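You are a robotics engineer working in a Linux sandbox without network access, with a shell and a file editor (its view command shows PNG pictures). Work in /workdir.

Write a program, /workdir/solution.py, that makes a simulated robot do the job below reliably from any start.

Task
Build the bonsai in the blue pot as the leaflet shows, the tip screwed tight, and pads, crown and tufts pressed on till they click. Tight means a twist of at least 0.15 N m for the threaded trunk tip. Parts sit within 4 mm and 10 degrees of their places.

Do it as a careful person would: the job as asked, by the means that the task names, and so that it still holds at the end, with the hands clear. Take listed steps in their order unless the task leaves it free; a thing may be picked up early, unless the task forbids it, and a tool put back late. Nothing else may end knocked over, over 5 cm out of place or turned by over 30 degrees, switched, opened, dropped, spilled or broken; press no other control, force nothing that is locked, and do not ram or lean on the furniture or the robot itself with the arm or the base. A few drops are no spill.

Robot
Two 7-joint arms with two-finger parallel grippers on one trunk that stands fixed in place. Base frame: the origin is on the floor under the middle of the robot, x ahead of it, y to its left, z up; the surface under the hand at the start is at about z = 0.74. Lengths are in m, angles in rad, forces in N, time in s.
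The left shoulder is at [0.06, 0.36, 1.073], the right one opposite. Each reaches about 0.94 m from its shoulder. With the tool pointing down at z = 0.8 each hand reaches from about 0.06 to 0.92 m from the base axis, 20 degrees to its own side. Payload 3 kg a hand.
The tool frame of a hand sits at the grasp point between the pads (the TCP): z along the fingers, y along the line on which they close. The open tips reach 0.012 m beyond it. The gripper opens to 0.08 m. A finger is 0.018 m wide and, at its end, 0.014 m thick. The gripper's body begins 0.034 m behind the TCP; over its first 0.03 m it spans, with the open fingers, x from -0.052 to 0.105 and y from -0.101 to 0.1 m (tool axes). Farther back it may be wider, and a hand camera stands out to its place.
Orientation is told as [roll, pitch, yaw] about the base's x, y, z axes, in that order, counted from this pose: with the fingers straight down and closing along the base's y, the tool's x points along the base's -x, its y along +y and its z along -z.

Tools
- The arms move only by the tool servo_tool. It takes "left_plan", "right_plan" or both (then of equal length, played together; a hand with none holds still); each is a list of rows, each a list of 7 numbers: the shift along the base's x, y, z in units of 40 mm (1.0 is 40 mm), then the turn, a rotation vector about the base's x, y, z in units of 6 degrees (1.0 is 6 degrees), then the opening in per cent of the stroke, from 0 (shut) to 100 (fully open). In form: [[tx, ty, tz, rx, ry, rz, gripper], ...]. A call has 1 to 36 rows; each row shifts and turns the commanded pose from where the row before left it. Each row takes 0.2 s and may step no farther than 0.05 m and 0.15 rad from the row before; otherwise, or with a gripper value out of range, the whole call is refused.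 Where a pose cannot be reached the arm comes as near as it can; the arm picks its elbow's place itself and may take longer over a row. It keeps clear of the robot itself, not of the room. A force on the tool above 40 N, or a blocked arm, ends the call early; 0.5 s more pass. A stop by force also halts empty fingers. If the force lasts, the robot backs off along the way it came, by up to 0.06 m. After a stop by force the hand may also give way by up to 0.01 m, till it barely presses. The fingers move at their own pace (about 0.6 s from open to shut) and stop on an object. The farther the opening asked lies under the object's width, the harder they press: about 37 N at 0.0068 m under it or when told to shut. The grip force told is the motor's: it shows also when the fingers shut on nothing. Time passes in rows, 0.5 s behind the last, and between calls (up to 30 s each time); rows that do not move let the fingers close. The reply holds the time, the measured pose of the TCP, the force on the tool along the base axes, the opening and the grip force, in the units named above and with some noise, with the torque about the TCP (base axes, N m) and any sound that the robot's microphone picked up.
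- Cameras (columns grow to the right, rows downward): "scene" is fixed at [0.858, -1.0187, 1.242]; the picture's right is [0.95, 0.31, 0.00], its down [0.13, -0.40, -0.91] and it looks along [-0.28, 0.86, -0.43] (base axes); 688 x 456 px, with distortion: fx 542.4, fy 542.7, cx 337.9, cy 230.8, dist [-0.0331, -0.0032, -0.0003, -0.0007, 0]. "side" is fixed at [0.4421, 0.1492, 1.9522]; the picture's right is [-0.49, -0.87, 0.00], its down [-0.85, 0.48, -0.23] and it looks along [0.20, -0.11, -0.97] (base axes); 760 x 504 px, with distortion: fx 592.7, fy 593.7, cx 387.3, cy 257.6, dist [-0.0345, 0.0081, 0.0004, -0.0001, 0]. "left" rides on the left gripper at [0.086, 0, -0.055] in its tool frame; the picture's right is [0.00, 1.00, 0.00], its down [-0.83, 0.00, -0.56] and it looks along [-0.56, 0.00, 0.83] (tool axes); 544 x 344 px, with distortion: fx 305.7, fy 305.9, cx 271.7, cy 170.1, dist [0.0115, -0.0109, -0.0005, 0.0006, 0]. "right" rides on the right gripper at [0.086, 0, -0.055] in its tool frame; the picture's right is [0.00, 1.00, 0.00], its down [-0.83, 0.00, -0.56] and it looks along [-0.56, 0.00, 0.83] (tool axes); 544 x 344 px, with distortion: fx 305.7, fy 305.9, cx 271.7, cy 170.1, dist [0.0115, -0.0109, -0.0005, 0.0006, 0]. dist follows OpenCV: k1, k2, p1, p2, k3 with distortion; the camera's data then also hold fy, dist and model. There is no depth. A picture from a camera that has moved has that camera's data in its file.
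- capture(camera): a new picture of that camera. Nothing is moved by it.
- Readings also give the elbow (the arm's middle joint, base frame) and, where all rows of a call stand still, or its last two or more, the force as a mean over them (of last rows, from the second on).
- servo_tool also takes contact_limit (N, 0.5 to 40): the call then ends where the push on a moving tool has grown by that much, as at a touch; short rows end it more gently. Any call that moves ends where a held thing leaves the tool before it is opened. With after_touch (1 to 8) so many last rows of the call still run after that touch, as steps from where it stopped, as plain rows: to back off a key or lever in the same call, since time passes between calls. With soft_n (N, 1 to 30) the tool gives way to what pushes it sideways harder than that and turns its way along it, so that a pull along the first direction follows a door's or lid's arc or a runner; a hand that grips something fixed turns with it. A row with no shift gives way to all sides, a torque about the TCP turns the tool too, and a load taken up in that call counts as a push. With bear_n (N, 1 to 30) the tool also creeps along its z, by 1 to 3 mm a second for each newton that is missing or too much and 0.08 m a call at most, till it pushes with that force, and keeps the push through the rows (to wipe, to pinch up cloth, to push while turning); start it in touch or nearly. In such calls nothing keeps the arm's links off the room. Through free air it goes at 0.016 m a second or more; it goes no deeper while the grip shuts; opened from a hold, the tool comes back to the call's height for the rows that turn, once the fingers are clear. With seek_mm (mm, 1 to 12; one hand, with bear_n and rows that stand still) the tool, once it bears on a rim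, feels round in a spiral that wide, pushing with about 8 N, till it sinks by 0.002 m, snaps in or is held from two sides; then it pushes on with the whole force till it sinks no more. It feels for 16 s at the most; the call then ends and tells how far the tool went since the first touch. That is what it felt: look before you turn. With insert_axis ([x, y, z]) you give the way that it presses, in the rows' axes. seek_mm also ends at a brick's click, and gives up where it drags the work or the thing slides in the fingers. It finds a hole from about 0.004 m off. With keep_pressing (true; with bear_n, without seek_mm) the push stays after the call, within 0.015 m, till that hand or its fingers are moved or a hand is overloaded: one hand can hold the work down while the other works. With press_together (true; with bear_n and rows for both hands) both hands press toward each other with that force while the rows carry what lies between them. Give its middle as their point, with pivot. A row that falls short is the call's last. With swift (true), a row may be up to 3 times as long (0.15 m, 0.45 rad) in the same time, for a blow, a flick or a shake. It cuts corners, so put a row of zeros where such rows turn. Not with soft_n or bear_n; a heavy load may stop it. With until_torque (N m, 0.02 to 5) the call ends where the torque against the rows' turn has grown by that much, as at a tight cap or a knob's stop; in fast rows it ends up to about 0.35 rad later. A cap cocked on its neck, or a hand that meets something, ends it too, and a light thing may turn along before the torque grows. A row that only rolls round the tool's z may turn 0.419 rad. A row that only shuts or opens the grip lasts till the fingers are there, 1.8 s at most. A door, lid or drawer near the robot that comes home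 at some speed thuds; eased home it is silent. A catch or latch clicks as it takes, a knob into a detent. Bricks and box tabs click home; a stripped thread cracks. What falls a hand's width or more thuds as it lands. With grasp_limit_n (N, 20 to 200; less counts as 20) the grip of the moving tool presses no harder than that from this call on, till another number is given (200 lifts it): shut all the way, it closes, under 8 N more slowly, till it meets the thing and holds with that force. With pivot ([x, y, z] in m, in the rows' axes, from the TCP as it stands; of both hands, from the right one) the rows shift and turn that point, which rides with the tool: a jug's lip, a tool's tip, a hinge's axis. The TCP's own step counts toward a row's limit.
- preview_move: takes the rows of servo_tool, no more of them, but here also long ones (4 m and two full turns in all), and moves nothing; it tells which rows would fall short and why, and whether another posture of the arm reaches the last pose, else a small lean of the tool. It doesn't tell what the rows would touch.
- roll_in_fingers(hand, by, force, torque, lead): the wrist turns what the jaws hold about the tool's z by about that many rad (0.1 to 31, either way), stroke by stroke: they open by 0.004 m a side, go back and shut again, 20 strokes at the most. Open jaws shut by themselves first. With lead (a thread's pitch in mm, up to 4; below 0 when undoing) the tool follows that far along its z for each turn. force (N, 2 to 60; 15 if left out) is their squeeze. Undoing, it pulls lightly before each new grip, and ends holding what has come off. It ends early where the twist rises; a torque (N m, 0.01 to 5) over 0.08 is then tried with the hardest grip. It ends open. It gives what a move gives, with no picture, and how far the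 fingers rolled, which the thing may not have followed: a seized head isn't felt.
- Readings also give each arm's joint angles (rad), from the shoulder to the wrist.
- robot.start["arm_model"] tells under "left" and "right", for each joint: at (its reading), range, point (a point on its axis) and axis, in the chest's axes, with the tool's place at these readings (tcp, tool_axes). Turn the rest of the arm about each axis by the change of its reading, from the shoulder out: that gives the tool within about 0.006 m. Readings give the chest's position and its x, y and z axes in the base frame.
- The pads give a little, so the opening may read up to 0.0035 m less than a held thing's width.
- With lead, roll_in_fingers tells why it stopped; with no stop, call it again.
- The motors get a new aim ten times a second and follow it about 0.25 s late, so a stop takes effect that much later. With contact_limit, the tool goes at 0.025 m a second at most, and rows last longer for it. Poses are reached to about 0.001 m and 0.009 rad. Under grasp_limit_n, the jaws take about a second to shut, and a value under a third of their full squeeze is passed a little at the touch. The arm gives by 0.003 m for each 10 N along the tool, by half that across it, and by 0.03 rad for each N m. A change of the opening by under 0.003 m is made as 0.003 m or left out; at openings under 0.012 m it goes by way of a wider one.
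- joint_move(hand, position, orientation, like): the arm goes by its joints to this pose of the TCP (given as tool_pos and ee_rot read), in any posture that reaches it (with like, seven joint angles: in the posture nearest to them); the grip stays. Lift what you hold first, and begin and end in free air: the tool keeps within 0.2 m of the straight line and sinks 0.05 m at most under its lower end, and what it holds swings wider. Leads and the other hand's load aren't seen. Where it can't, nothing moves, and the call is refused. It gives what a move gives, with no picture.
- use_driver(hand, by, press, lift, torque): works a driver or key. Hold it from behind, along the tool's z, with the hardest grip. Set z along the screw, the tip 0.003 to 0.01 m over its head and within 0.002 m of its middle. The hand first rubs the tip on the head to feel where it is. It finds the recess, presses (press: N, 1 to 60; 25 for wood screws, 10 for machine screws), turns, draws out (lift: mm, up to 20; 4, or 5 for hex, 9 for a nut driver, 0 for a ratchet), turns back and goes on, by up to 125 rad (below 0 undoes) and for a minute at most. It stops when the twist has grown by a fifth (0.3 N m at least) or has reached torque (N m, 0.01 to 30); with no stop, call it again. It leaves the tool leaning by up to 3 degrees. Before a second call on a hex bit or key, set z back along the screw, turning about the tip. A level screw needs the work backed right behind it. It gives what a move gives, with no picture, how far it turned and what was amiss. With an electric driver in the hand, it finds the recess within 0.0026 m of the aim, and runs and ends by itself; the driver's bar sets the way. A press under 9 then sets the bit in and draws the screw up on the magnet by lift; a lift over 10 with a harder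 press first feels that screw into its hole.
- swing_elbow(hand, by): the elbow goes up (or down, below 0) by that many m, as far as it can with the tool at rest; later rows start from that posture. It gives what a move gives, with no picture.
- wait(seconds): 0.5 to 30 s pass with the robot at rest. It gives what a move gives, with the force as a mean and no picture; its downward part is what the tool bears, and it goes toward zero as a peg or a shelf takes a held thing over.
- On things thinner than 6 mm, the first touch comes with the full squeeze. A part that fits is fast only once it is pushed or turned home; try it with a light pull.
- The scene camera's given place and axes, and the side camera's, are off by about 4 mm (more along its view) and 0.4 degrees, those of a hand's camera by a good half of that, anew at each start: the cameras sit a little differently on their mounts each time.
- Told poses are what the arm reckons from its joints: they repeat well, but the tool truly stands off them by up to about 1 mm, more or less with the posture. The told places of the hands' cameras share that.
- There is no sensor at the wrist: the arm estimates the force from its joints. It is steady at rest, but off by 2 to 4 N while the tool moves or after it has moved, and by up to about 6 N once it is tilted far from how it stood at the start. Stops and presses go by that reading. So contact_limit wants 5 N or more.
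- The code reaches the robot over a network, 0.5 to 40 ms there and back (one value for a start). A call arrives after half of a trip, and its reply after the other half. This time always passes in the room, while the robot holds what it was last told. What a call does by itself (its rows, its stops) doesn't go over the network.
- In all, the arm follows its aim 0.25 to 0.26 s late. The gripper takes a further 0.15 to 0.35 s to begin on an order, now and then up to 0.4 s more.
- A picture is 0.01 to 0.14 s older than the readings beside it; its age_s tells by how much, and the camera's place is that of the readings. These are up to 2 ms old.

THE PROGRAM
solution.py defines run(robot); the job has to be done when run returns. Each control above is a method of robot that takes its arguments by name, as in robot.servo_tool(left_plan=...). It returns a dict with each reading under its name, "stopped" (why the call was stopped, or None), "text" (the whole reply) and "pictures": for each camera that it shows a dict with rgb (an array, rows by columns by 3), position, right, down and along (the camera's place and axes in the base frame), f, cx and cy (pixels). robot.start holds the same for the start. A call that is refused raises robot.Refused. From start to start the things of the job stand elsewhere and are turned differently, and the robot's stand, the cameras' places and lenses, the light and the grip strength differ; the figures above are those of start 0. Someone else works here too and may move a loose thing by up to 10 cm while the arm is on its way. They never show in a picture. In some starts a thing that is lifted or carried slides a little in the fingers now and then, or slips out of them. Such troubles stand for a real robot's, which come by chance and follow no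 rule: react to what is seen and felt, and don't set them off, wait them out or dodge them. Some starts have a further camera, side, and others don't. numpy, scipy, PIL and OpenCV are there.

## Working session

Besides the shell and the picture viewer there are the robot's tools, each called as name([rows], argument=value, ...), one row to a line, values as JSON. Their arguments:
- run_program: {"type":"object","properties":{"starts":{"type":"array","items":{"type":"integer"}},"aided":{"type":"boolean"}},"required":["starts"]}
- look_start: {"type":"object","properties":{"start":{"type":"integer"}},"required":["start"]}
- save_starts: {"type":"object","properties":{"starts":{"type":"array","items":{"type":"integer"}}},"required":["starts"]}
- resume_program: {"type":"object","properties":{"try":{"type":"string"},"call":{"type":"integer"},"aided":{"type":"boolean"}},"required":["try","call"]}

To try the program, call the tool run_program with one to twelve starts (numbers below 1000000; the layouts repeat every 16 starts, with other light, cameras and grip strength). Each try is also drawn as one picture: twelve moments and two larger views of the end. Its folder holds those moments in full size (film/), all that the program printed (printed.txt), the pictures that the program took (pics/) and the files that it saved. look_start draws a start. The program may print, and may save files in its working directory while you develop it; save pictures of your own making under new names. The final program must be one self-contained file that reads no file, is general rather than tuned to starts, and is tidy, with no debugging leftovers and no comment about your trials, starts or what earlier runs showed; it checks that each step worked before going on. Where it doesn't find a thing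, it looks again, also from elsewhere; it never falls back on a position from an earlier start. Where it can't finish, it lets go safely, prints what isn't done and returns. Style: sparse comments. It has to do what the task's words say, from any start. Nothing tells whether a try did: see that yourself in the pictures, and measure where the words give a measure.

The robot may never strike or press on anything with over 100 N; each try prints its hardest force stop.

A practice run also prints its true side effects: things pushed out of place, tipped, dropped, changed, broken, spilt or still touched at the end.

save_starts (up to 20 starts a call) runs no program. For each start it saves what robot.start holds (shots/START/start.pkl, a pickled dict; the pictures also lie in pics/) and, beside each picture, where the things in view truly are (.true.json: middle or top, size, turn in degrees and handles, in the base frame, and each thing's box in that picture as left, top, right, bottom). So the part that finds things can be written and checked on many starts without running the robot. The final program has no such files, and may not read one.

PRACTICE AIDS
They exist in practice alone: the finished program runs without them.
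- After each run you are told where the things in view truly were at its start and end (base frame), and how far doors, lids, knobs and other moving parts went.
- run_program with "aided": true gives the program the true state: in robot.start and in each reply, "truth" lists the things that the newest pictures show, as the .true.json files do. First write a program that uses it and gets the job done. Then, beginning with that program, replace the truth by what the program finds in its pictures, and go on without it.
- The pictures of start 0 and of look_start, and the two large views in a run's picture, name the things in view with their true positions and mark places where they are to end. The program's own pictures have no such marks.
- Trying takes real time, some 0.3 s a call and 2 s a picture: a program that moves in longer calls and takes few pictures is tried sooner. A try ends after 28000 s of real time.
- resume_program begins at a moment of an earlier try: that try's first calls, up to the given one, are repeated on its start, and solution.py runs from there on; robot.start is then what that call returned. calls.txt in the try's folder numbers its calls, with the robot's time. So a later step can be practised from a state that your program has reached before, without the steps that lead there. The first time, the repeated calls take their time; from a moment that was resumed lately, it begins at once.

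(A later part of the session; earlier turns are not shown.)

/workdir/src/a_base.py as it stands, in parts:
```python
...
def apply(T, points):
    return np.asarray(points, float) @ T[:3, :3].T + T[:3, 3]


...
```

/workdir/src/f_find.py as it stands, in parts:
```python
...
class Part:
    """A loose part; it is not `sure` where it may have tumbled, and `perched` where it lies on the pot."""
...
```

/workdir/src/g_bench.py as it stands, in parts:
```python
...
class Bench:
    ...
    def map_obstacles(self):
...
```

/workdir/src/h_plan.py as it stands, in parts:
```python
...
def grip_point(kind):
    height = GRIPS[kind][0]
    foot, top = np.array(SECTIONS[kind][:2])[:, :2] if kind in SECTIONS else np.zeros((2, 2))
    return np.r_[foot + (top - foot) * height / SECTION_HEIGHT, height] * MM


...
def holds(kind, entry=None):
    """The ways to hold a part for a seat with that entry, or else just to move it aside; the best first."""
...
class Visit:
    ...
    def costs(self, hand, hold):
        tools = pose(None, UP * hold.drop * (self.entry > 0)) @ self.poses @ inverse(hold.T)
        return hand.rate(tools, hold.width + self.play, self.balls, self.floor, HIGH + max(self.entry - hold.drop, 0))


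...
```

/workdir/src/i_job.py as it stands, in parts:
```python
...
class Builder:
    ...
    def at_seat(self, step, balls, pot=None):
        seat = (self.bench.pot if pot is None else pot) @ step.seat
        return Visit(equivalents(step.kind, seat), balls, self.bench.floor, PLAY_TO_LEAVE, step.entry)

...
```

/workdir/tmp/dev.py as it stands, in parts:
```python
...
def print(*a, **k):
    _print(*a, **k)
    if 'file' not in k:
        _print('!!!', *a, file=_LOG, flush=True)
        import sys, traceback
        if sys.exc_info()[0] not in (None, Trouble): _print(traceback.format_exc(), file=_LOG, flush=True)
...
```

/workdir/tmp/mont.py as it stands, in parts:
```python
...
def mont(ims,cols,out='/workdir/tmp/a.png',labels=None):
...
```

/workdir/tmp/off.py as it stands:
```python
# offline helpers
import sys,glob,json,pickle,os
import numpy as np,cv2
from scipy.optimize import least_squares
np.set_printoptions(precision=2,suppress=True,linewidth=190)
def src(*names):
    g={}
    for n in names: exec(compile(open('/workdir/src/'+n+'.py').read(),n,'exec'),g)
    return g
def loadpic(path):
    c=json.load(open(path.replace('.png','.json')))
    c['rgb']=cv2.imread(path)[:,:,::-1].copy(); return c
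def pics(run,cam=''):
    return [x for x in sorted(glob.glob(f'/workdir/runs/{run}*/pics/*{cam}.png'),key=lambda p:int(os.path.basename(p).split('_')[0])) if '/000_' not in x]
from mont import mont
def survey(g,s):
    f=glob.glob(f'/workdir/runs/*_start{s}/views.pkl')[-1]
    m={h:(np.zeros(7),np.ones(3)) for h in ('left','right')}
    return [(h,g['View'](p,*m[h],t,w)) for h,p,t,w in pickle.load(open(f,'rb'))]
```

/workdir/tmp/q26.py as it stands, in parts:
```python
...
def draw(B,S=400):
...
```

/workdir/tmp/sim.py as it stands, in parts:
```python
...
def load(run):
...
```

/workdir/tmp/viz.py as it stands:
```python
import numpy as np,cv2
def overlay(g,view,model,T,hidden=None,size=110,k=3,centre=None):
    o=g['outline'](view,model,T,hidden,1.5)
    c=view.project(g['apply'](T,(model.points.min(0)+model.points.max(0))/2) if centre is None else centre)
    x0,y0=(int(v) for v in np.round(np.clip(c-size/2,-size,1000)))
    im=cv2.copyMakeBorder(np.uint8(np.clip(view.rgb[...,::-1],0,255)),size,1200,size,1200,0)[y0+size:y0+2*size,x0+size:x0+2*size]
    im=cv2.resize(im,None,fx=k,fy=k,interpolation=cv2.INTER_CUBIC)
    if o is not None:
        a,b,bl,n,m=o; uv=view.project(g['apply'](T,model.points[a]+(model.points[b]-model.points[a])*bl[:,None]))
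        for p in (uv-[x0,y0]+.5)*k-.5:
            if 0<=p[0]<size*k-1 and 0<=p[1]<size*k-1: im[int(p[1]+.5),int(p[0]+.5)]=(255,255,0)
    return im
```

```bash
cd /workdir; cat tmp/sim.py tmp/syn.py tmp/q26.py tmp/sum.sh tmp/tr.sh; ls runs | tail -12
```

```text
# dry run of the planning logic on recorded benches
from off import *
import time
g=src('a_base','b_models','c_view','d_arm','e_hand','f_find','g_bench','h_plan','i_job'); globals().update(g)
RUNS={0:'019_start0',3:'021_start3',7:'021_start7',15:'023_start63',**{s%16:f'022_start{s}' for s in (49,50,52,53,54,56,57,58,59,60,61,62)},69:'030_start69',71:'030_start71',79:'030_start79'}
def load(run):
    d,start=pickle.load(open(glob.glob(f'/workdir/runs/{run}*/bench.pkl')[-1],'rb'))
    start['pictures']=pickle.load(open('/workdir/shots/0/start.pkl','rb'))['pictures']
    class R: pass
    R.start=start; B=Dry(R); b=B.bench; b.__dict__.update(d); b.loose=[Part(*p) for p in d['loose'] if not(p[0]=='tuft' and p[1][1,3]>.55)]
    for p in b.loose:
        if p.kind=='tip': p.T=grounded('tip',p.T,b.floor_at(p.T[:2,3]))
    b.map_obstacles(); B.pot_home=b.pot
    return B
class Dry(Builder):
    def take(s,part,plan):
        plan.hand.part=part; plan.hand.hold=plan.hold.T; s.bench.loose.remove(part); s.last=plan; return True
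    def set_down(s,hand,goal):
        p=hand.part; s.out.append(f'[{p.kind} {(p.T[:2,3]*1e3).round()}->{(goal[:2,3]*1e3).round()} {s.last.cost:.1f}]'); p.T=goal; s.bench.loose.append(p); hand.part=None
    def take_stock(s): pass
    def shift_pot(s,goal):
        b=s.bench; sw=b.swept(goal); b.reserved=np.vstack([b.reserved,sw])
        for _ in range(8):
            if not any(map(s.move_aside,b.in_way(sw))): break
        if b.in_way(sw): s.out.append('[POT BLOCKED]'); return
        d=difference(goal,b.pot); s.out.append(f'[POT {(d[:2]*1e3).round()} {np.degrees(d[5]):.0f}]'); b.pot=goal
if __name__=='__main__':
  for L in map(int,sys.argv[1:]):
    t=time.time(); B=load(RUNS[L]); B.out=[]
    B.place_pot(); B.out.append(f'({time.time()-t:.0f}s)'); B.make_room(); B.out.append(f'({time.time()-t:.0f}s)')
    for s in B.steps:
        try: p=B.fetch(s); B.out.append(f'{s.kind[:3]}{p.hand.name[0].upper()}{p.cost:.1f}')
        except Trouble as e: B.out.append(f'FAIL {e}')
        B.bench.built.append(s)
    print(L,f'{time.time()-t:.0f}s',' '.join(B.out),flush=True)
# dry runs on perturbed layouts: syn.py first last
from sim import *
from q26 import draw
def make(seed):
    rng=np.random.default_rng(seed); B=load(RUNS[seed%16]); b=B.bench
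    SH=np.array([[.06,.36],[.06,-.36]])
    def reach(xy): return np.linalg.norm(SH-xy,axis=1).min()
    for p in b.loose:
        if p.kind=='tip' and p.T[1,3]<-.5: p.T=grounded('tip',pose(p.T[:3,:3],[.7,.55,.75]),b.floor)
    def ok(balls,others,gap):
        lo,hi=b.table
        return ball_gap([balls],others)[0]>gap and np.all(balls[:,:2]>lo+.01) and np.all(balls[:,:2]<hi-.01)
    flat=b.fixtures*[1,1,0,1]
    F=lambda x:x*[1,1,0,1]
    small=[p for p in b.loose if p.kind not in SECTIONS and not b.on_board(p.T[:2,3],.02)]
    keep=[p for p in b.loose if p not in small]
    for _ in range(200):
        T=nudged(b.pot,np.r_[rng.uniform(-.04,.04,2),0,0,0,rng.uniform(-np.pi,np.pi)])
        if T[0,3]<.78 and ok(F(placed(T,POT_BALLS)),np.vstack([flat]+[F(placed(p.T,BALLS[p.kind])) for p in keep]),.012): b.pot=T; break
    places=[p.T[:2,3].copy() for p in small]; rng.shuffle(places); done=keep[:]
    for p,xy in zip(small,places):
        others=np.vstack([flat,F(placed(b.pot,POT_BALLS))]+[F(placed(q.T,BALLS[q.kind])) for q in done])
        for k in range(400):
            to=xy+rng.normal(0,.03+k*.0005,2); T=pose(yawed(rng.uniform(0,6.3))@p.T[:3,:3],[*to,p.T[2,3]])
            if reach(to)<.88 and not b.on_board(to,.02) and ok(F(placed(T,BALLS[p.kind])),others,.02): p.T=T; break
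        done.append(p)
    for p in keep:
        if p.kind in SECTIONS and tilt_of(p.T)<.05 and not b.on_board(p.T[:2,3],.02):
            others=np.vstack([flat,F(placed(b.pot,POT_BALLS))]+[F(placed(q.T,BALLS[q.kind])) for q in b.loose if q is not p])
            for k in range(50):
                T=nudged(p.T,np.r_[rng.normal(0,.03,2),0,0,0,rng.uniform(-np.pi,np.pi)])
                if reach(T[:2,3])<.86 and ok(F(placed(T,BALLS[p.kind])),others,.01): p.T=T; break
    B.pot_home=b.pot
    return B
def dry(B):
    t=time.time(); B.out=[]; fails=0
    B.place_pot(); B.out.append(f'({time.time()-t:.0f}s)'); B.make_room(); B.out.append(f'({time.time()-t:.0f}s)')
    for s in B.steps:
        for k in range(2):
            try: p=B.fetch(s); B.out.append(f'{s.kind[:3]}{p.hand.name[0].upper()}{p.cost:.1f}' if p.cost>2 else '.'); break
            except Trouble as e:
                B.out.append(f'{"FAIL" if k else "retry"} {s.kind}'); fails+=k
                if not k: B.place_pot(); B.make_room()
        if fails: break
        B.bench.built.append(s)
    return f'{"BAD" if fails else "ok"} {time.time()-t:.0f}s '+' '.join(B.out)
if __name__=='__main__':
    for seed in (range(int(sys.argv[1]),int(sys.argv[2])) if len(sys.argv)==3 else map(int,sys.argv[2:])):
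        print(seed,dry(make(seed)),flush=True)
from sim import *
ims=[];lab=[]
def draw(B,S=400):
    b=B.bench; im=np.full((int(.85*S),int(1.5*S),3),255,np.uint8); P=lambda p:(int((.75-p[1])*S),int((1.08-p[0])*S))
    cv2.rectangle(im,P(b.table[0]),P(b.table[1]),(200,200,200))
    for q in b.fixtures[::3]: cv2.circle(im,P(q),1,(150,190,220),-1)
    for q in placed(b.pot,POT_BALLS): cv2.circle(im,P(q),1,(200,80,0),-1)
    for p in b.loose:
        c={'pad':(0,120,0),'crown':(0,220,100),'tuft':(200,0,220),'tip':(0,0,255)}.get(p.kind,(120,120,120) if 'rock' in p.kind else (20,60,100))
        for q in placed(p.T,BALLS[p.kind]): cv2.circle(im,P(q),1,c,-1)
    return im
if __name__=='__main__':
  for L in range(16):
    B=load(RUNS[L]); ims.append(draw(B,300)); lab.append(str(L))
  mont(ims,4,labels=lab)
#!/bin/bash
# sum.sh run-number: one line per try + troubles
for d in /workdir/runs/$1_*; do echo "$(basename $d): $(tail -1 $d/calls.txt | cut -d' ' -f1-3) | $(grep -h '^!!!' $d/log.txt | cut -c5-70 | uniq -c | sed 's/^ *1 //; s/^ *//' | tr '\n' ';')"; done
#!/bin/bash
# tr.sh run [n]: context of troubles
grep -B${2:-5} '^!!!' /workdir/runs/$1/log.txt | grep -v '^--' | sed 's/; the commanded pose is now the measured one//; s/| heard None //; s/  */ /g' | cut -c1-${3:-230} | grep -v 'Not done\|is built'
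039_start97
039_start98
039_start99
040_start102
041_start100
041_start102
041_start105
041_start106
041_start107
041_start108
041_start109
041_start110
```

```bash
cd /workdir; pkill -f syn.py; cp -r src src_bak6; sed 's/; the commanded pose is now the measured one//; s/| heard None //; s/  */ /g' runs/041_start100/log.txt | cut -c1-330 | head -60; cat runs/041_start100/*.txt | grep -v '^\[' | head -30 | cut -c1-200; ls runs/041_start100
```

```text
[46|5|c32] elbow 3 right [0.27, 0.66, 0.43, 1.55, -1.03, 0.67, -1.85] [0.39, 0.64, 0.28, 1.56, -0.91, 0.61, -1.9]
[85|10|c50] pot [745.5 69.3 739.8] z[0.0, 0.0, 1.0] h-89.9 mounts [array([-0.1, -0.2, -1.4, 3.2, -3.2, -1.9, 3.7]), array([ 2. , -1.7, 1.1, 1. , 6.3, -3.4, 0.4])]
[85|10|c50] loose 20 [('crown', 630, -220, 0), ('pad', 725, -133, 0), ('pad', 668, -340, 0), ('pad', 833, -110, 0), ('pad', 913, -230, 0), ('pad', 795, -425, 0), ('pad', 543, -360, 0), ('pad', 540, -140, 0), ('pad', 555, -55, 0), ('tuft', 600, 27, 0), ('tuft', 523, 165, 0), ('red', 570, 350, 0), ('yellow', 532, 536, 7), ('blue',
[85|40|c50] >> shift_pot [-80. 0. 0.]mm [ 0. 0. -20.]deg
[85|40|c50] >> move_aside ('tuft', array([600. , 27.5]))
[85|40|c50] plan tuft left cost 0.23 lean -0 w 28 at [0. 0. 5.] drop 0 from [600. 27.5 753.8] z[0.0, 0.0, -1.0] h160.0 to [522.5 7.5 753.8] z[0.0, 0.0, -1.0] h120.0
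[121|41|c53] part [21] [ 0.1 1.6 -0. ]mm [-0. -0. -0.]deg share 1.00 n58 last 1.00 n58
[122|41|c55] part [21, 22] [0.2 0.1 0. ]mm [0. 0. 0.]deg share 0.99 n138 last 0.99 n80
[130|41|c61] took tuft w 0.0257 grip 33.5
[139|41|c65] >> move_aside ('small rock', array([639.2, -30.3]))
[139|41|c65] plan small rock left cost 0.08 lean -0 w 22 at [0. 0. 2.5] drop 0 from [639.2 -30.3 755.3] z[-0.0, 0.0, -1.0] h6.3 to [522.5 52.5 755.3] z[0.0, 0.0, -1.0] h60.0
[147|41|c69] elbow 3 left [0.16, 0.78, 0.53, 1.57, -0.47, 0.93, -2.18] [0.37, 0.72, 0.27, 1.58, -0.24, 0.88, -2.3]
[147|41|c70] part [23] [ 0.8 -0.1 0. ]mm [ 0. -0. 0.]deg share 0.87 n47 last 0.87 n47
[148|41|c72] part [23, 24] [-0.5 -0.2 0.2]mm [ 0. -0. -0.]deg share 0.88 n85 last 0.89 n38
[157|41|c79] took small rock w 0.0192 grip 34.0
[171|42|c86] pot [25] [-0.3 0.7 0.4]mm [-0. 0. -0.1]deg share 0.96 n709 last 0.96 n709
[187|42|c95] pot [26] [-1.6 -4.8 0.6]mm [ 0. -0. -0.7]deg share 0.38 n690 last 0.38 n690
[187|42|c95] >> move_aside ('tip', array([861.4, -0.6]))
[187|45|c95] plan tip right cost 3.47 lean -165 w 35 at [-0.8 1.5 4.9] drop 0 from [857.7 6.1 758. ] z[0.43, 0.59, -0.68] h54.6 to [ 786.3 -228. 758. ] z[0.13, 0.72, -0.68] h80.0
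[197|45|c99] elbow 3 left [-0.21, -0.86, -0.19, 2.78, -0.15, 1.22, -0.28] [-0.21, -0.86, -0.18, 2.77, -0.15, 1.22, -0.28]
[203|45|c101] part [27] [4.1 0.7 0.1]mm [-0.8 0.8 4.5]deg share 0.92 n76 last 0.92 n76
[206|45|c105] part [27, 28] [-0.1 0.3 1. ]mm [-0.1 1. -0.3]deg share 0.93 n191 last 0.94 n113
[217|45|c113] took tip w 0.028 grip 33.5
[222|45|c116] elbow 2 right [-0.41, 1.0, 0.61, 1.5, 0.5, 0.71, 1.29] [-0.09, 0.9, 0.17, 1.46, 0.94, 0.88, 1.09]
[252|46|c137] elbow 3 left [-0.18, -0.87, -0.22, 2.77, -0.17, 1.22, -0.26] [-0.18, -0.86, -0.21, 2.77, -0.17, 1.22, -0.26]
[288|53|c156] elbow 3 right [0.15, 0.61, 0.4, 1.52, -0.06, 1.0, -1.23] [0.15, 0.6, 0.4, 1.52, -0.06, 1.0, -1.23]
[304|53|c165] elbow 3 right [-0.08, -0.88, -0.3, 2.77, -0.24, 1.24, -0.2] [-0.17, -0.86, -0.22, 2.77, -0.18, 1.23, -0.26]
[321|54|c173] pot [41, 42, 43, 44, 45, 46, 47, 48] [-1.9 0.8 1. ]mm [0.1 0.2 0.8]deg share 0.36 n6039 last 0.41 n724
[321|58|c173] perched tuft [41, 42, 43, 44, 45, 46, 47, 48] [692.7 -90.5 800. ] z[1.0, -0.07, -0.01] h174.6 0.17 n46
[321|58|c173] pot [666.7 67.1 739.8] z[0.0, 0.0, 1.0] h-110.6 mounts [array([-0.1, -0.2, -1.4, 3.2, -3.2, -1.9, 3.7]), array([ 2. , -1.7, 1.1, 1. , 6.3, -3.4, 0.4])]
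[321|58|c173] loose 19 [('crown', 630, -223, 0), ('pad', 668, -340, 0), ('pad', 835, -110, 0), ('pad', 540, -140, 0), ('pad', 795, -425, 0), ('pad', 543, -360, 0), ('pad', 913, -230, 0), ('pad', 728, -130, 0), ('pad', 555, -55, 0), ('tuft', 525, 165, 0), ('red', 570, 349, 0), ('yellow', 533, 536, 7), ('blue', 648, 267, 14), ('wh
[321|62|c173] >> shift_pot [78.8 2.2 0. ]mm [ 0. 0. 20.7]deg
[337|63|c175] pot [49] [-0.9 -1.9 0.7]mm [-0. -0. 0.2]deg share 0.39 n717 last 0.39 n717
!!! large rock: the grip missed the pot
[409|70|c220] elbow 2 right [0.1, -0.94, -0.46, 2.76, -0.38, 1.28, -0.06] [-0.26, -0.85, -0.14, 2.77, -0.12, 1.22, -0.31]
[426|71|c228] pot [62, 63, 64, 65, 66, 67, 68, 69] [-2.1 0.9 1.3]mm [0.1 0.2 0.7]deg share 0.37 n6047 last 0.41 n724
[426|75|c228] perched tuft [62, 63, 64, 65, 66, 67, 68, 69] [710.8 -99. 800.2] z[-0.56, 0.83, 0.0] h142.7 0.32 n19
[426|75|c228] pot [666.9 67.1 739.8] z[0.0, 0.0, 1.0] h-110.5 mounts [array([-0.1, -0.2, -1.4, 3.2, -3.2, -1.9, 3.7]), array([ 2. , -1.7, 1.1, 1. , 6.3, -3.4, 0.4])]
[426|75|c228] loose 19 [('crown', 633, -223, 0), ('pad', 668, -340, 0), ('pad', 913, -230, 0), ('pad', 540, -140, 0), ('pad', 835, -110, 0), ('pad', 793, -423, 0), ('pad', 543, -360, 0), ('pad', 728, -130, 0), ('pad', 555, -53, 0), ('tuft', 525, 165, 0), ('red', 570, 349, 0), ('yellow', 532, 536, 7), ('blue', 648, 267, 14), ('wh
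[426|80|c228] >> shift_pot [78.6 2.1 0. ]mm [ 0. 0. 20.6]deg
[443|80|c230] pot [70] [-0.9 -2.2 0.6]mm [-0. -0. 0.1]deg share 0.37 n716 last 0.37 n716
!!! large rock: the grip missed the pot
[514|87|c274] elbow 2 right [0.11, -0.94, -0.46, 2.76, -0.38, 1.29, -0.07] [-0.26, -0.85, -0.14, 2.77, -0.11, 1.22, -0.32]
[531|87|c282] pot [83, 84, 85, 86, 87, 88, 89, 90] [-2. 0.8 1.1]mm [0.1 0.2 0.6]deg share 0.36 n6042 last 0.39 n721
[531|91|c282] perched tuft [83, 84, 85, 86, 87, 88, 89, 90] [723.3 -85.4 798.5] z[-0.86, -0.5, 0.0] h-136.4 0.43 n23
[531|91|c282] pot [667.2 67. 739.8] z[0.0, 0.0, 1.0] h-110.7 mounts [array([-0.1, -0.2, -1.4, 3.2, -3.2, -1.9, 3.7]), array([ 2. , -1.7, 1.1, 1. , 6.3, -3.4, 0.4])]
[531|91|c282] loose 19 [('crown', 633, -223, 0), ('pad', 668, -340, 0), ('pad', 835, -110, 0), ('pad', 913, -230, 0), ('pad', 540, -140, 0), ('pad', 795, -425, 0), ('pad', 543, -360, 0), ('pad', 728, -133, 0), ('pad', 555, -55, 0), ('tuft', 525, 165, 0), ('red', 570, 349, 0), ('yellow', 532, 536, 7), ('blue', 648, 267, 14), ('wh
[531|95|c282] >> shift_pot [78.3 2.3 0. ]mm [ 0. 0. 20.7]deg
[531|95|c282] >> move_aside ('large rock', array([597.3, 141.5]))
[531|98|c282] plan large rock right cost 0.49 lean -0 w 36 at [0. 0. 2.5] drop 0 from [597.3 141.5 761.3] z[-0.0, 0.0, -1.0] h158.7 to [ 550. -257.5 761.3] z[0.0, 0.0, -1.0] h180.0
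[557|98|c288] elbow 3 right [0.5, 0.77, 0.34, 1.36, -0.26, 1.06, 1.25] [0.5, 0.77, 0.34, 1.36, -0.26, 1.06, 1.25]
[558|98|c290] part [91] [-0.3 1. 0. ]mm [-0. 0. 0.]deg share 0.78 n49 last 0.78 n49
[561|98|c294] part [91, 92] [-0.1 0. 0. ]mm [-0. 0. 0.]deg share 0.82 n110 last 0.85 n61
[569|98|c299] took large rock w 0.034 grip 34.0
[590|99|c307] pot [93] [-1.1 -2.3 0.6]mm [-0. -0. 0.3]deg share 0.37 n714 last 0.37 n714
!!! large rock: the grip missed the pot
[616|100|c328] elbow 3 left [-0.18, -0.86, -0.22, 2.77, -0.17, 1.23, -0.26] [-0.18, -0.86, -0.22, 2.77, -0.18, 1.23, -0.26]
[627|100|c340] elbow 3 right [0.01, 0.44, 0.52, 1.47, -0.08, 1.52, 0.53] [0.01, 0.44, 0.52, 1.47, -0.08, 1.51, 0.53]
[644|105|c346] elbow 2 right [0.14, 0.49, 0.61, 1.82, -1.13, 0.69, -1.69] [0.65, 0.41, 0.02, 1.86, -0.81, 0.52, -1.84]
[679|106|c363] pot [106, 107, 108, 109, 110, 111, 112, 113] [-2. 1. 0.9]mm [0.1 0.2 0.6]deg share 0.37 n6033 last 0.49 n725
1 3.8 s servo_tool
2 4.8 s swing_elbow
3 7.5 s servo_tool
4 7.5 s capture
5 9.5 s servo_tool
6 9.5 s capture
7 11.2 s servo_tool
8 11.2 s capture
9 13.2 s servo_tool
10 13.2 s capture
11 15.1 s servo_tool
12 15.1 s capture
13 17.4 s servo_tool
14 17.5 s capture
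15 20.9 s servo_tool
16 21.9 s swing_elbow
17 23.4 s servo_tool
18 23.5 s capture
19 25.4 s servo_tool
20 25.4 s capture
21 27.1 s servo_tool
22 27.2 s capture
23 29.1 s servo_tool
24 29.1 s capture
25 31.2 s servo_tool
26 31.2 s capture
27 33.5 s servo_tool
28 33.5 s capture
29 43.9 s servo_tool
30 44.9 s swing_elbow
bench.pkl
calls.txt
dev.pkl
film
film.png
log.txt
pics
printed.txt
solution.py
```

```bash
cd /workdir/tmp; cat ov.py | head -40; python3 ov.py 0 1 2 041_start100 raw:23 raw:25 raw:26 raw:49
```

```text
# ov.py size k cols run [tag:]n ... : overlay the last fit (with that tag) that ends with view n
from off import *
from viz import overlay
g=src('a_base','b_models','c_view','d_arm','e_hand','f_find','g_bench','h_plan'); globals().update(g)
def views(run):
    D=pickle.load(open(glob.glob(f'/workdir/runs/{run}*/dev.pkl')[-1],'rb')); P=pics(run); V=D['views']
    P=P[len(P)-len(V):]
    def get(n):
        h,meta,*rest=V[n]; meta=dict(meta); meta['rgb']=cv2.imread(P[n-1])[:,:,::-1]; v=View(meta,*rest); v.n=n; return v
    return get,D['fits']
def model(pts,pieces):
    m=Model.__new__(Model); m.points,m.pieces=pts.astype(float),pieces; return m
if __name__=='__main__':
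  ims=[];lab=[]; size=int(sys.argv[1]); k=int(sys.argv[2]); cols=int(sys.argv[3])
  for a in sys.argv[4:]:
    if 'start' in a: get,fits=views(a); continue
    t,_,n=a.rpartition(':'); n=int(n); v=get(n)
    if t=='raw': ims.append(np.uint8(v.rgb[...,::-1])); lab.append(a); continue
    tag,ns,pts,pieces,start,T=[f for f in fits if f[1][-1]==n and (not t or f[0]==t)][-1]
    v=v.from_tool() if tag=='held' else v
    if size: ims.append(overlay(g,v,model(pts,pieces),T,None,size,k,apply(T,[0,0,.015])))
    else: ims.append(overlay(g,v,model(pts,pieces),T,None,544,k,v.camera[:3,3]+v.rays([[272,272]])[0])[:344*k])
    lab.append(f'{tag} {n}')
  mont(ims,cols,labels=lab)
```

View /workdir/tmp/a.png

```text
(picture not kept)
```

```bash
cd /workdir; sed 's/; the commanded pose is now the measured one//; s/| heard None //; s/  */ /g' runs/041_start109/log.txt | grep -v 'elbow\| part \[\|held\|built\|lowered\|pressed' | grep -v '\] pot \[[0-9, ]*\] \[' | cut -c1-215 | head -90
```

```text
[91|10|c55] pot [729.7 73.6 740.6] z[0.0, 0.0, 1.0] h178.0 mounts [array([ 1.1, -0.4, 1.7, 0.5, -4.1, 1.8, -1. ]), array([-0.7, -1.1, 2.3, 2.3, 2.9, -4.5, -0.6])]
[91|10|c55] loose 20 [('crown', 670, -260, 0), ('pad', 805, -440, 0), ('pad', 848, -170, 0), ('pad', 573, -445, 0), ('pad', 833, -310, 0), ('pad', 620, -355, 0), ('pad', 545, 37, 0), ('pad', 505, -305, 0), ('pad', 5
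[91|114|c55] >> shift_pot [-40. 0. 0.]mm [0. 0. 0.]deg
[143|114|c67] >> make_room 
[143|124|c67] == 0 large rock
[143|135|c67] plan large rock left cost 0.70 lean -8 w 36 at [0. 0. 7.5] drop 0 from [588.8 -92. 767. ] z[-0.09, -0.11, -0.99] h-130.6 to [629.2 107. 804.5] z[-0.09, 0.11, -0.99] h130.0
[188|135|c85] took large rock w 0.0332 grip 25.7
[204|136|c96] >> confirm 
[204|136|c97] == 1 medium rock
[204|141|c97] plan medium rock right cost 0.82 lean -0 w 28 at [0. 0. 7.5] drop 0 from [745.2 -37.3 763. ] z[0.0, 0.0, -1.0] h-93.0 to [617.2 46.5 800.6] z[-0.0, 0.0, -1.0] h180.0
[232|141|c111] took medium rock w 0.0264 grip 26.0
[246|142|c121] >> confirm 
[246|142|c122] == 2 small rock
[246|153|c122] plan small rock left cost 1.38 lean -0 w 22 at [0. 0. 7.5] drop 0 from [683.7 -60.4 761. ] z[0.0, -0.0, -1.0] h103.3 to [765.8 103.6 798.6] z[0.0, 0.0, -1.0] h40.0
[282|153|c137] took small rock w 0.0212 grip 25.9
[298|154|c149] >> confirm 
[298|154|c150] == 3 tuft
[298|159|c150] plan tuft right cost 1.08 lean -0 w 28 at [0. 0. 7.5] drop 0 from [ 700. -122.5 757.1] z[0.0, 0.0, -1.0] h-140.0 to [670.3 112.2 803.4] z[0.0, 0.0, -1.0] h-30.0
[325|160|c162] took tuft w 0.0264 grip 25.8
[349|160|c178] == 4 tuft
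[349|166|c178] plan tuft left cost 1.09 lean -0 w 28 at [0. 0. 7.5] drop 0 from [ 480. -117.5 757.1] z[0.0, 0.0, -1.0] h180.0 to [729.8 108.9 803.4] z[-0.0, 0.0, -1.0] h-150.0
[380|166|c192] took tuft w 0.0256 grip 26.1
[397|167|c203] == 5 red section
[397|168|c203] plan red left cost 2.32 lean -0 w 41 at [0. 0. 5.] drop 96 from [508.8 296.7 767.8] z[0.01, -0.01, -1.0] h-178.0 to [701.9 54.3 817.1] z[0.0, 0.0, -1.0] h177.6
[417|169|c219] took red w 0.0384 grip 26.0
[432|169|c228] >> confirm 
[432|169|c229] >> straighten 0.3
[432|169|c229] == 6 yellow section
[432|170|c229] plan yellow left cost 1.62 lean -0 w 38 at [0. 0. 2.5] drop 73 from [577.5 490.6 758.4] z[0.11, 0.06, -0.99] h-178.6 to [699.2 56.1 840.6] z[0.0, 0.0, -1.0] h168.3
[448|170|c240] took yellow w 0.0352 grip 25.8
[464|170|c249] >> confirm 
[464|170|c250] >> straighten -0.2
[464|170|c250] == 7 blue section
[464|171|c250] plan blue left cost 1.26 lean -0 w 35 at [0. 0. 5.] drop 44 from [484.6 190.4 768.4] z[-0.06, -0.01, -1.0] h-159.4 to [695.8 54.7 869.1] z[0.0, 0.0, -1.0] h118.0
[476|172|c259] took blue w 0.032 grip 26.1
[493|172|c268] >> confirm 
[493|173|c269] >> straighten 0.9
[493|173|c269] == 8 white section
[493|173|c269] plan white left cost 0.57 lean -0 w 32 at [0. 0. 2.5] drop 21 from [820.9 216.5 757. ] z[-0.0, -0.01, -1.0] h-154.1 to [699.8 54.4 892.6] z[0.0, 0.0, -1.0] h28.2
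[508|173|c281] took white w 0.0304 grip 25.8
[528|174|c292] >> confirm 
[528|174|c293] >> straighten 0.4
[528|174|c293] == 9 orange section
[528|174|c293] plan orange left cost 0.09 lean -0 w 30 at [0. 0. 2.5] drop 0 from [797.9 343.9 756.7] z[-0.0, 0.01, -1.0] h5.7 to [701.5 56.1 918.6] z[0.0, 0.0, -1.0] h-1.7
[540|174|c303] took orange w 0.0268 grip 25.8
[556|174|c312] >> confirm 
[556|175|c313] >> straighten 0.0
[556|175|c313] == 10 tip
[556|177|c313] plan tip left cost 2.27 lean 105 w 26 at [4. 0. 8.] drop 0 from [660.7 449.9 762.5] z[-0.12, -0.14, -0.98] h115.2 to [702. 64.7 938.9] z[-0.17, -0.95, 0.26] h-100.0
[572|177|c322] took tip w 0.0244 grip 26.5
!!! tip: the pot is not where it was
[634|187|c362] pot [692.3 71.3 740.5] z[0.0, 0.0, 1.0] h178.2 mounts [array([ 1.1, -0.4, 1.7, 0.5, -4.1, 1.8, -1. ]), array([-0.7, -1.1, 2.3, 2.3, 2.9, -4.5, -0.6])]
[634|187|c362] loose 10 [('crown', 670, -263, 0), ('pad', 805, -440, 0), ('pad', 833, -310, 0), ('pad', 620, -355, 0), ('pad', 848, -170, 0), ('pad', 575, -445, 0), ('pad', 505, -305, 0), ('pad', 555, -223, 0), ('pa
[634|250|c362] >> shift_pot [-42.5 2.2 0.1]mm [ 0. -0. -0.2]deg
[634|250|c362] >> move_aside ('pad', array([545. , 37.5]))
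[634|250|c362] plan pad right cost 0.28 lean -0 w 52 at [0. 0. 5.] drop 0 from [545. 37.5 754.6] z[0.0, 0.0, -1.0] h180.0 to [ 740. -185. 754.6] z[0.0, 0.0, -1.0] h180.0
[679|251|c374] took pad w 0.0488 grip 25.7
[716|252|c392] >> make_room 
[716|255|c392] == 10 tip
[716|256|c392] plan tip left cost 1.40 lean 85 w 26 at [0. 0. 2.5] drop 0 from [499.7 -48.8 757. ] z[-0.4, -0.26, -0.88] h-146.8 to [698.6 55.2 937.3] z[-0.34, -0.94, -0.09] h70.0
[739|256|c404] took tip w 0.0244 grip 26.1
[777|259|c427] left stopped: None F [-0.3, 3.5, -0.4] w 0.0388 z 0.9471 [('ngers rolled', 16.232)]
[837|260|c428] left stopped: the twist at the wrist rose to the torque asked for F [-1.5, 2.9, -0.9] w 0.0396 z 0.9452 [('ngers rolled', 9.844)]
[897|260|c432] left stopped: stopped in row 6 (left hand): the torque grew by the amount asked F [1.2, 1.8, -3.0] w 0.0244 z 0.9453 []
[911|260|c440] left stopped: stopped in row 6 (left hand): the torque grew by the amount asked F [0.2, 3.2, 0.5] w 0.0244 z 0.9455 []
[917|260|c443] >> confirm 
[917|260|c444] == 11 pad on the red section
[917|274|c444] >> move_aside ('pad', array([ 740.5, -184.4]))
[917|298|c444] plan pad right cost 0.21 lean -0 w 52 at [0. 0. 5.] drop 0 from [ 740.4 -184.4 754.7] z[0.0, -0.0, -1.0] h-4.5 to [485. -50. 754.6] z[0.0, 0.0, -1.0] h180.0
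[972|298|c459] took pad w 0.0488 grip 26.5
[985|317|c464] >> move_aside ('pad', array([484.9, -50.2]))
[985|339|c464] >> move_aside ('pad', array([ 847.5, -170. ]))
[985|361|c464] >> move_aside ('pad', array([ 555. , -222.5]))
!!! pad on the red section: no grasp takes the pad to its place
[1052|395|c492] pot [690. 69.1 741.4] z[0.0, -0.0, 1.0] h175.6 mounts [array([ 1.1, -0.4, 1.7, 0.5, -4.1, 1.8, -1. ]), array([-0.7, -1.1, 2.3, 2.3, 2.9, -4.5, -0.6])]
[1052|395|c492] loose 9 [('crown', 670, -260, 0), ('pad', 575, -445, 0), ('pad', 485, -50, 0), ('pad', 833, -310, 0), ('pad', 808, -440, 0), ('pad', 505, -305, 0), ('pad', 620, -355, 0), ('pad', 848, -168, 0), ('pad
[1052|400|c492] >> make_room 
[1052|403|c492] == 11 pad on the red section
[1052|420|c492] >> move_aside ('pad', array([485., -50.]))
[1052|444|c492] >> move_aside ('pad', array([ 847.5, -167.5]))
[1052|463|c492] >> move_aside ('pad', array([ 555. , -222.5]))
!!! pad on the red section: no grasp takes the pad to its place
[1113|495|c518] pot [690.5 68.7 740.4] z[0.0, -0.0, 1.0] h175.6 mounts [array([ 1.1, -0.4, 1.7, 0.5, -4.1, 1.8, -1. ]), array([-0.7, -1.1, 2.3, 2.3, 2.9, -4.5, -0.6])]
[1113|495|c518] loose 9 [('crown', 670, -263, 0), ('pad', 575, -445, 0), ('pad', 808, -440, 0), ('pad', 833, -310, 0), ('pad', 485, -50, 0), ('pad', 620, -355, 0), ('pad', 848, -170, 0), ('pad', 505, -305, 0), ('pad
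[1113|502|c518] >> make_room 
[1113|504|c518] == 11 pad on the red section
[1113|521|c518] >> move_aside ('pad', array([485., -50.]))
[1113|542|c518] >> move_aside ('pad', array([ 847.5, -170. ]))
[1113|563|c518] >> move_aside ('pad', array([ 555. , -222.5]))
!!! pad on the red section: no grasp takes the pad to its place
```

```bash
cd /workdir/tmp; cat >> sim.py <<'EOF'
def state(run,call):
    B=load(run); b=B.bench
    d,home,hs=pickle.loads(pickle.load(open(glob.glob(f'/workdir/runs/{run}*/dev.pkl')[-1],'rb'))['states'][call])
    b.__dict__.update(d); b.loose=[Part(*p) for p in d['loose']]; b.built=B.steps[:d['built']]; B.pot_home=home; b.map_obstacles(); B.out=[]
    return B
EOF
python3 - <<'EOF'
import re
s=open('/workdir/tmp/sim.py').read()
i=s.index("if __name__=='__main__':"); j=s.index('def state(')
open('/workdir/tmp/sim.py','w').write(s[:i]+s[j:]+s[i:j])
EOF
cat > q40.py <<'EOF'
from sim import *
from q26 import draw
B=state('041_start109',492); b=B.bench
mont([draw(B,600)],1)
for k in (11,12):
  step=B.steps[k]; print(k,(b.pot@step.seat)[:3,3])
  for name,balls in (('bare',b.balls(b.loose,B.steps[:k])),('all',b.balls((),B.steps[:k]))):
    V=B.at_seat(step,balls)
    for h in B.hands:
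        r=[(round(float(np.degrees(np.arctan2(-H.T[0,2],-H.T[2,2])))),(apply(H.T,grip_point('pad'))*1e3).round()[[0,2]].tolist(),round(H.cost+c,1)) for H in holds('pad',step.entry) for c in [V.costs(h,H).min()] if np.isfinite(c)]
        print(name,h.name,len(r),r[:12])
EOF
python3 q40.py
```

```text
11 [0.78 0.01 0.83]
bare left 0 []
bare right 12 [(-75, [0.0, 5.0], np.float64(2.3)), (75, [0.0, 5.0], np.float64(2.3)), (-65, [0.0, 8.0], np.float64(2.2)), (65, [0.0, 8.0], np.float64(2.2)), (-75, [0.0, 8.0], np.float64(2.4)), (75, [0.0, 8.0], np.float64(2.4)), (-65, [4.0, 8.0], np.float64(2.5)), (65, [-4.0, 8.0], np.float64(2.5)), (-75, [-4.0, 8.0], np.float64(2.7)), (-75, [4.0, 8.0], np.float64(2.7)), (75, [-4.0, 8.0], np.float64(2.7)), (75, [4.0, 8.0], np.float64(2.7))]
all left 0 []
all right 12 [(-75, [0.0, 5.0], np.float64(2.3)), (75, [0.0, 5.0], np.float64(2.3)), (-65, [0.0, 8.0], np.float64(2.2)), (65, [0.0, 8.0], np.float64(2.2)), (-75, [0.0, 8.0], np.float64(2.4)), (75, [0.0, 8.0], np.float64(2.4)), (-65, [4.0, 8.0], np.float64(2.5)), (65, [-4.0, 8.0], np.float64(2.5)), (-75, [-4.0, 8.0], np.float64(2.7)), (-75, [4.0, 8.0], np.float64(2.7)), (75, [-4.0, 8.0], np.float64(2.7)), (75, [4.0, 8.0], np.float64(2.7))]
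12 [0.8  0.07 0.83]
bare left 99 [(0, [0.0, 3.0], np.float64(0.7)), (-15, [0.0, 3.0], np.float64(0.8)), (15, [0.0, 3.0], np.float64(0.8)), (0, [0.0, 5.0], np.float64(0.9)), (-22, [0.0, 3.0], np.float64(0.9)), (22, [0.0, 3.0], np.float64(0.9)), (-8, [0.0, 5.0], np.float64(1.7)), (8, [0.0, 5.0], np.float64(1.7)), (-29, [0.0, 3.0], np.float64(1.2)), (29, [0.0, 3.0], np.float64(1.2)), (-15, [0.0, 5.0], np.float64(1.1)), (15, [0.0, 5.0], np.float64(1.1))]
bare right 0 []
all left 99 [(0, [0.0, 3.0], np.float64(0.7)), (-15, [0.0, 3.0], np.float64(0.8)), (15, [0.0, 3.0], np.float64(0.8)), (0, [0.0, 5.0], np.float64(0.9)), (-22, [0.0, 3.0], np.float64(0.9)), (22, [0.0, 3.0], np.float64(0.9)), (-8, [0.0, 5.0], np.float64(1.7)), (8, [0.0, 5.0], np.float64(1.7)), (-29, [0.0, 3.0], np.float64(1.2)), (29, [0.0, 3.0], np.float64(1.2)), (-15, [0.0, 5.0], np.float64(1.1)), (15, [0.0, 5.0], np.float64(1.1))]
all right 0 []
```

View /workdir/tmp/a.png

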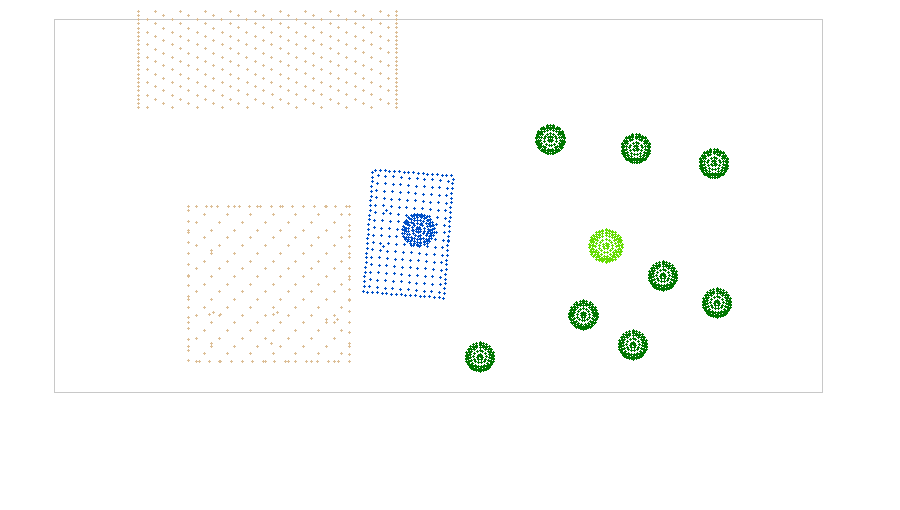

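```bash
cd /workdir/tmp; grep -B8 '^!!! tip: the pot' ../runs/041_start109/log.txt | cut -c1-200; n=$(grep -B1 '^!!! tip: the pot' ../runs/041_start109/log.txt | head -1 | sed 's/.*pot \[\([0-9]*\), \([0-9]*\)\].*/\2/'); python3 ov.py 0 1 2 041_start109 raw:$((n-1)) pot:$n
```

```text
[556|177|c313] plan tip left cost 2.27 lean 105 w 26 at [4. 0. 8.] drop 0 from [660.7 449.9 762.5] z[-0.12, -0.14, -0.98] h115.2 to [702.   64.7 938.9] z[-0.17, -0.95, 0.26] h-100.0
[563|177|c315]    part [71] [3.4 1.9 1.1]mm [-3.5 -0.4 -6.9]deg share 0.74 n87 last 0.74 n87
[564|177|c317]    part [71, 72] [-0.5  1.8 -2.2]mm [-7.1 -1.8 -1. ]deg share 0.69 n202 last 0.74 n116
[572|177|c322]   took tip w 0.0244 grip 26.5
[577|177|c325]    held [73] [-1.  -0.   1.7]mm [-0.   0.5 -0. ]deg share 0.78 n88 last 0.78 n88
[577|177|c325]    pot [73] [0. 0. 0.]mm [0. 0. 0.]deg share 0.00 n0 last 0.00 n0
[579|177|c328]    held [74] [-1.   0.1  1.6]mm [-0.   0.5 -0. ]deg share 0.78 n88 last 0.78 n88
[579|177|c328]    pot [73, 74] [-0.5  0.4  0. ]mm [-0.  -0.   0.1]deg share 0.25 n485 last 0.25 n485
!!! tip: the pot is not where it was
```

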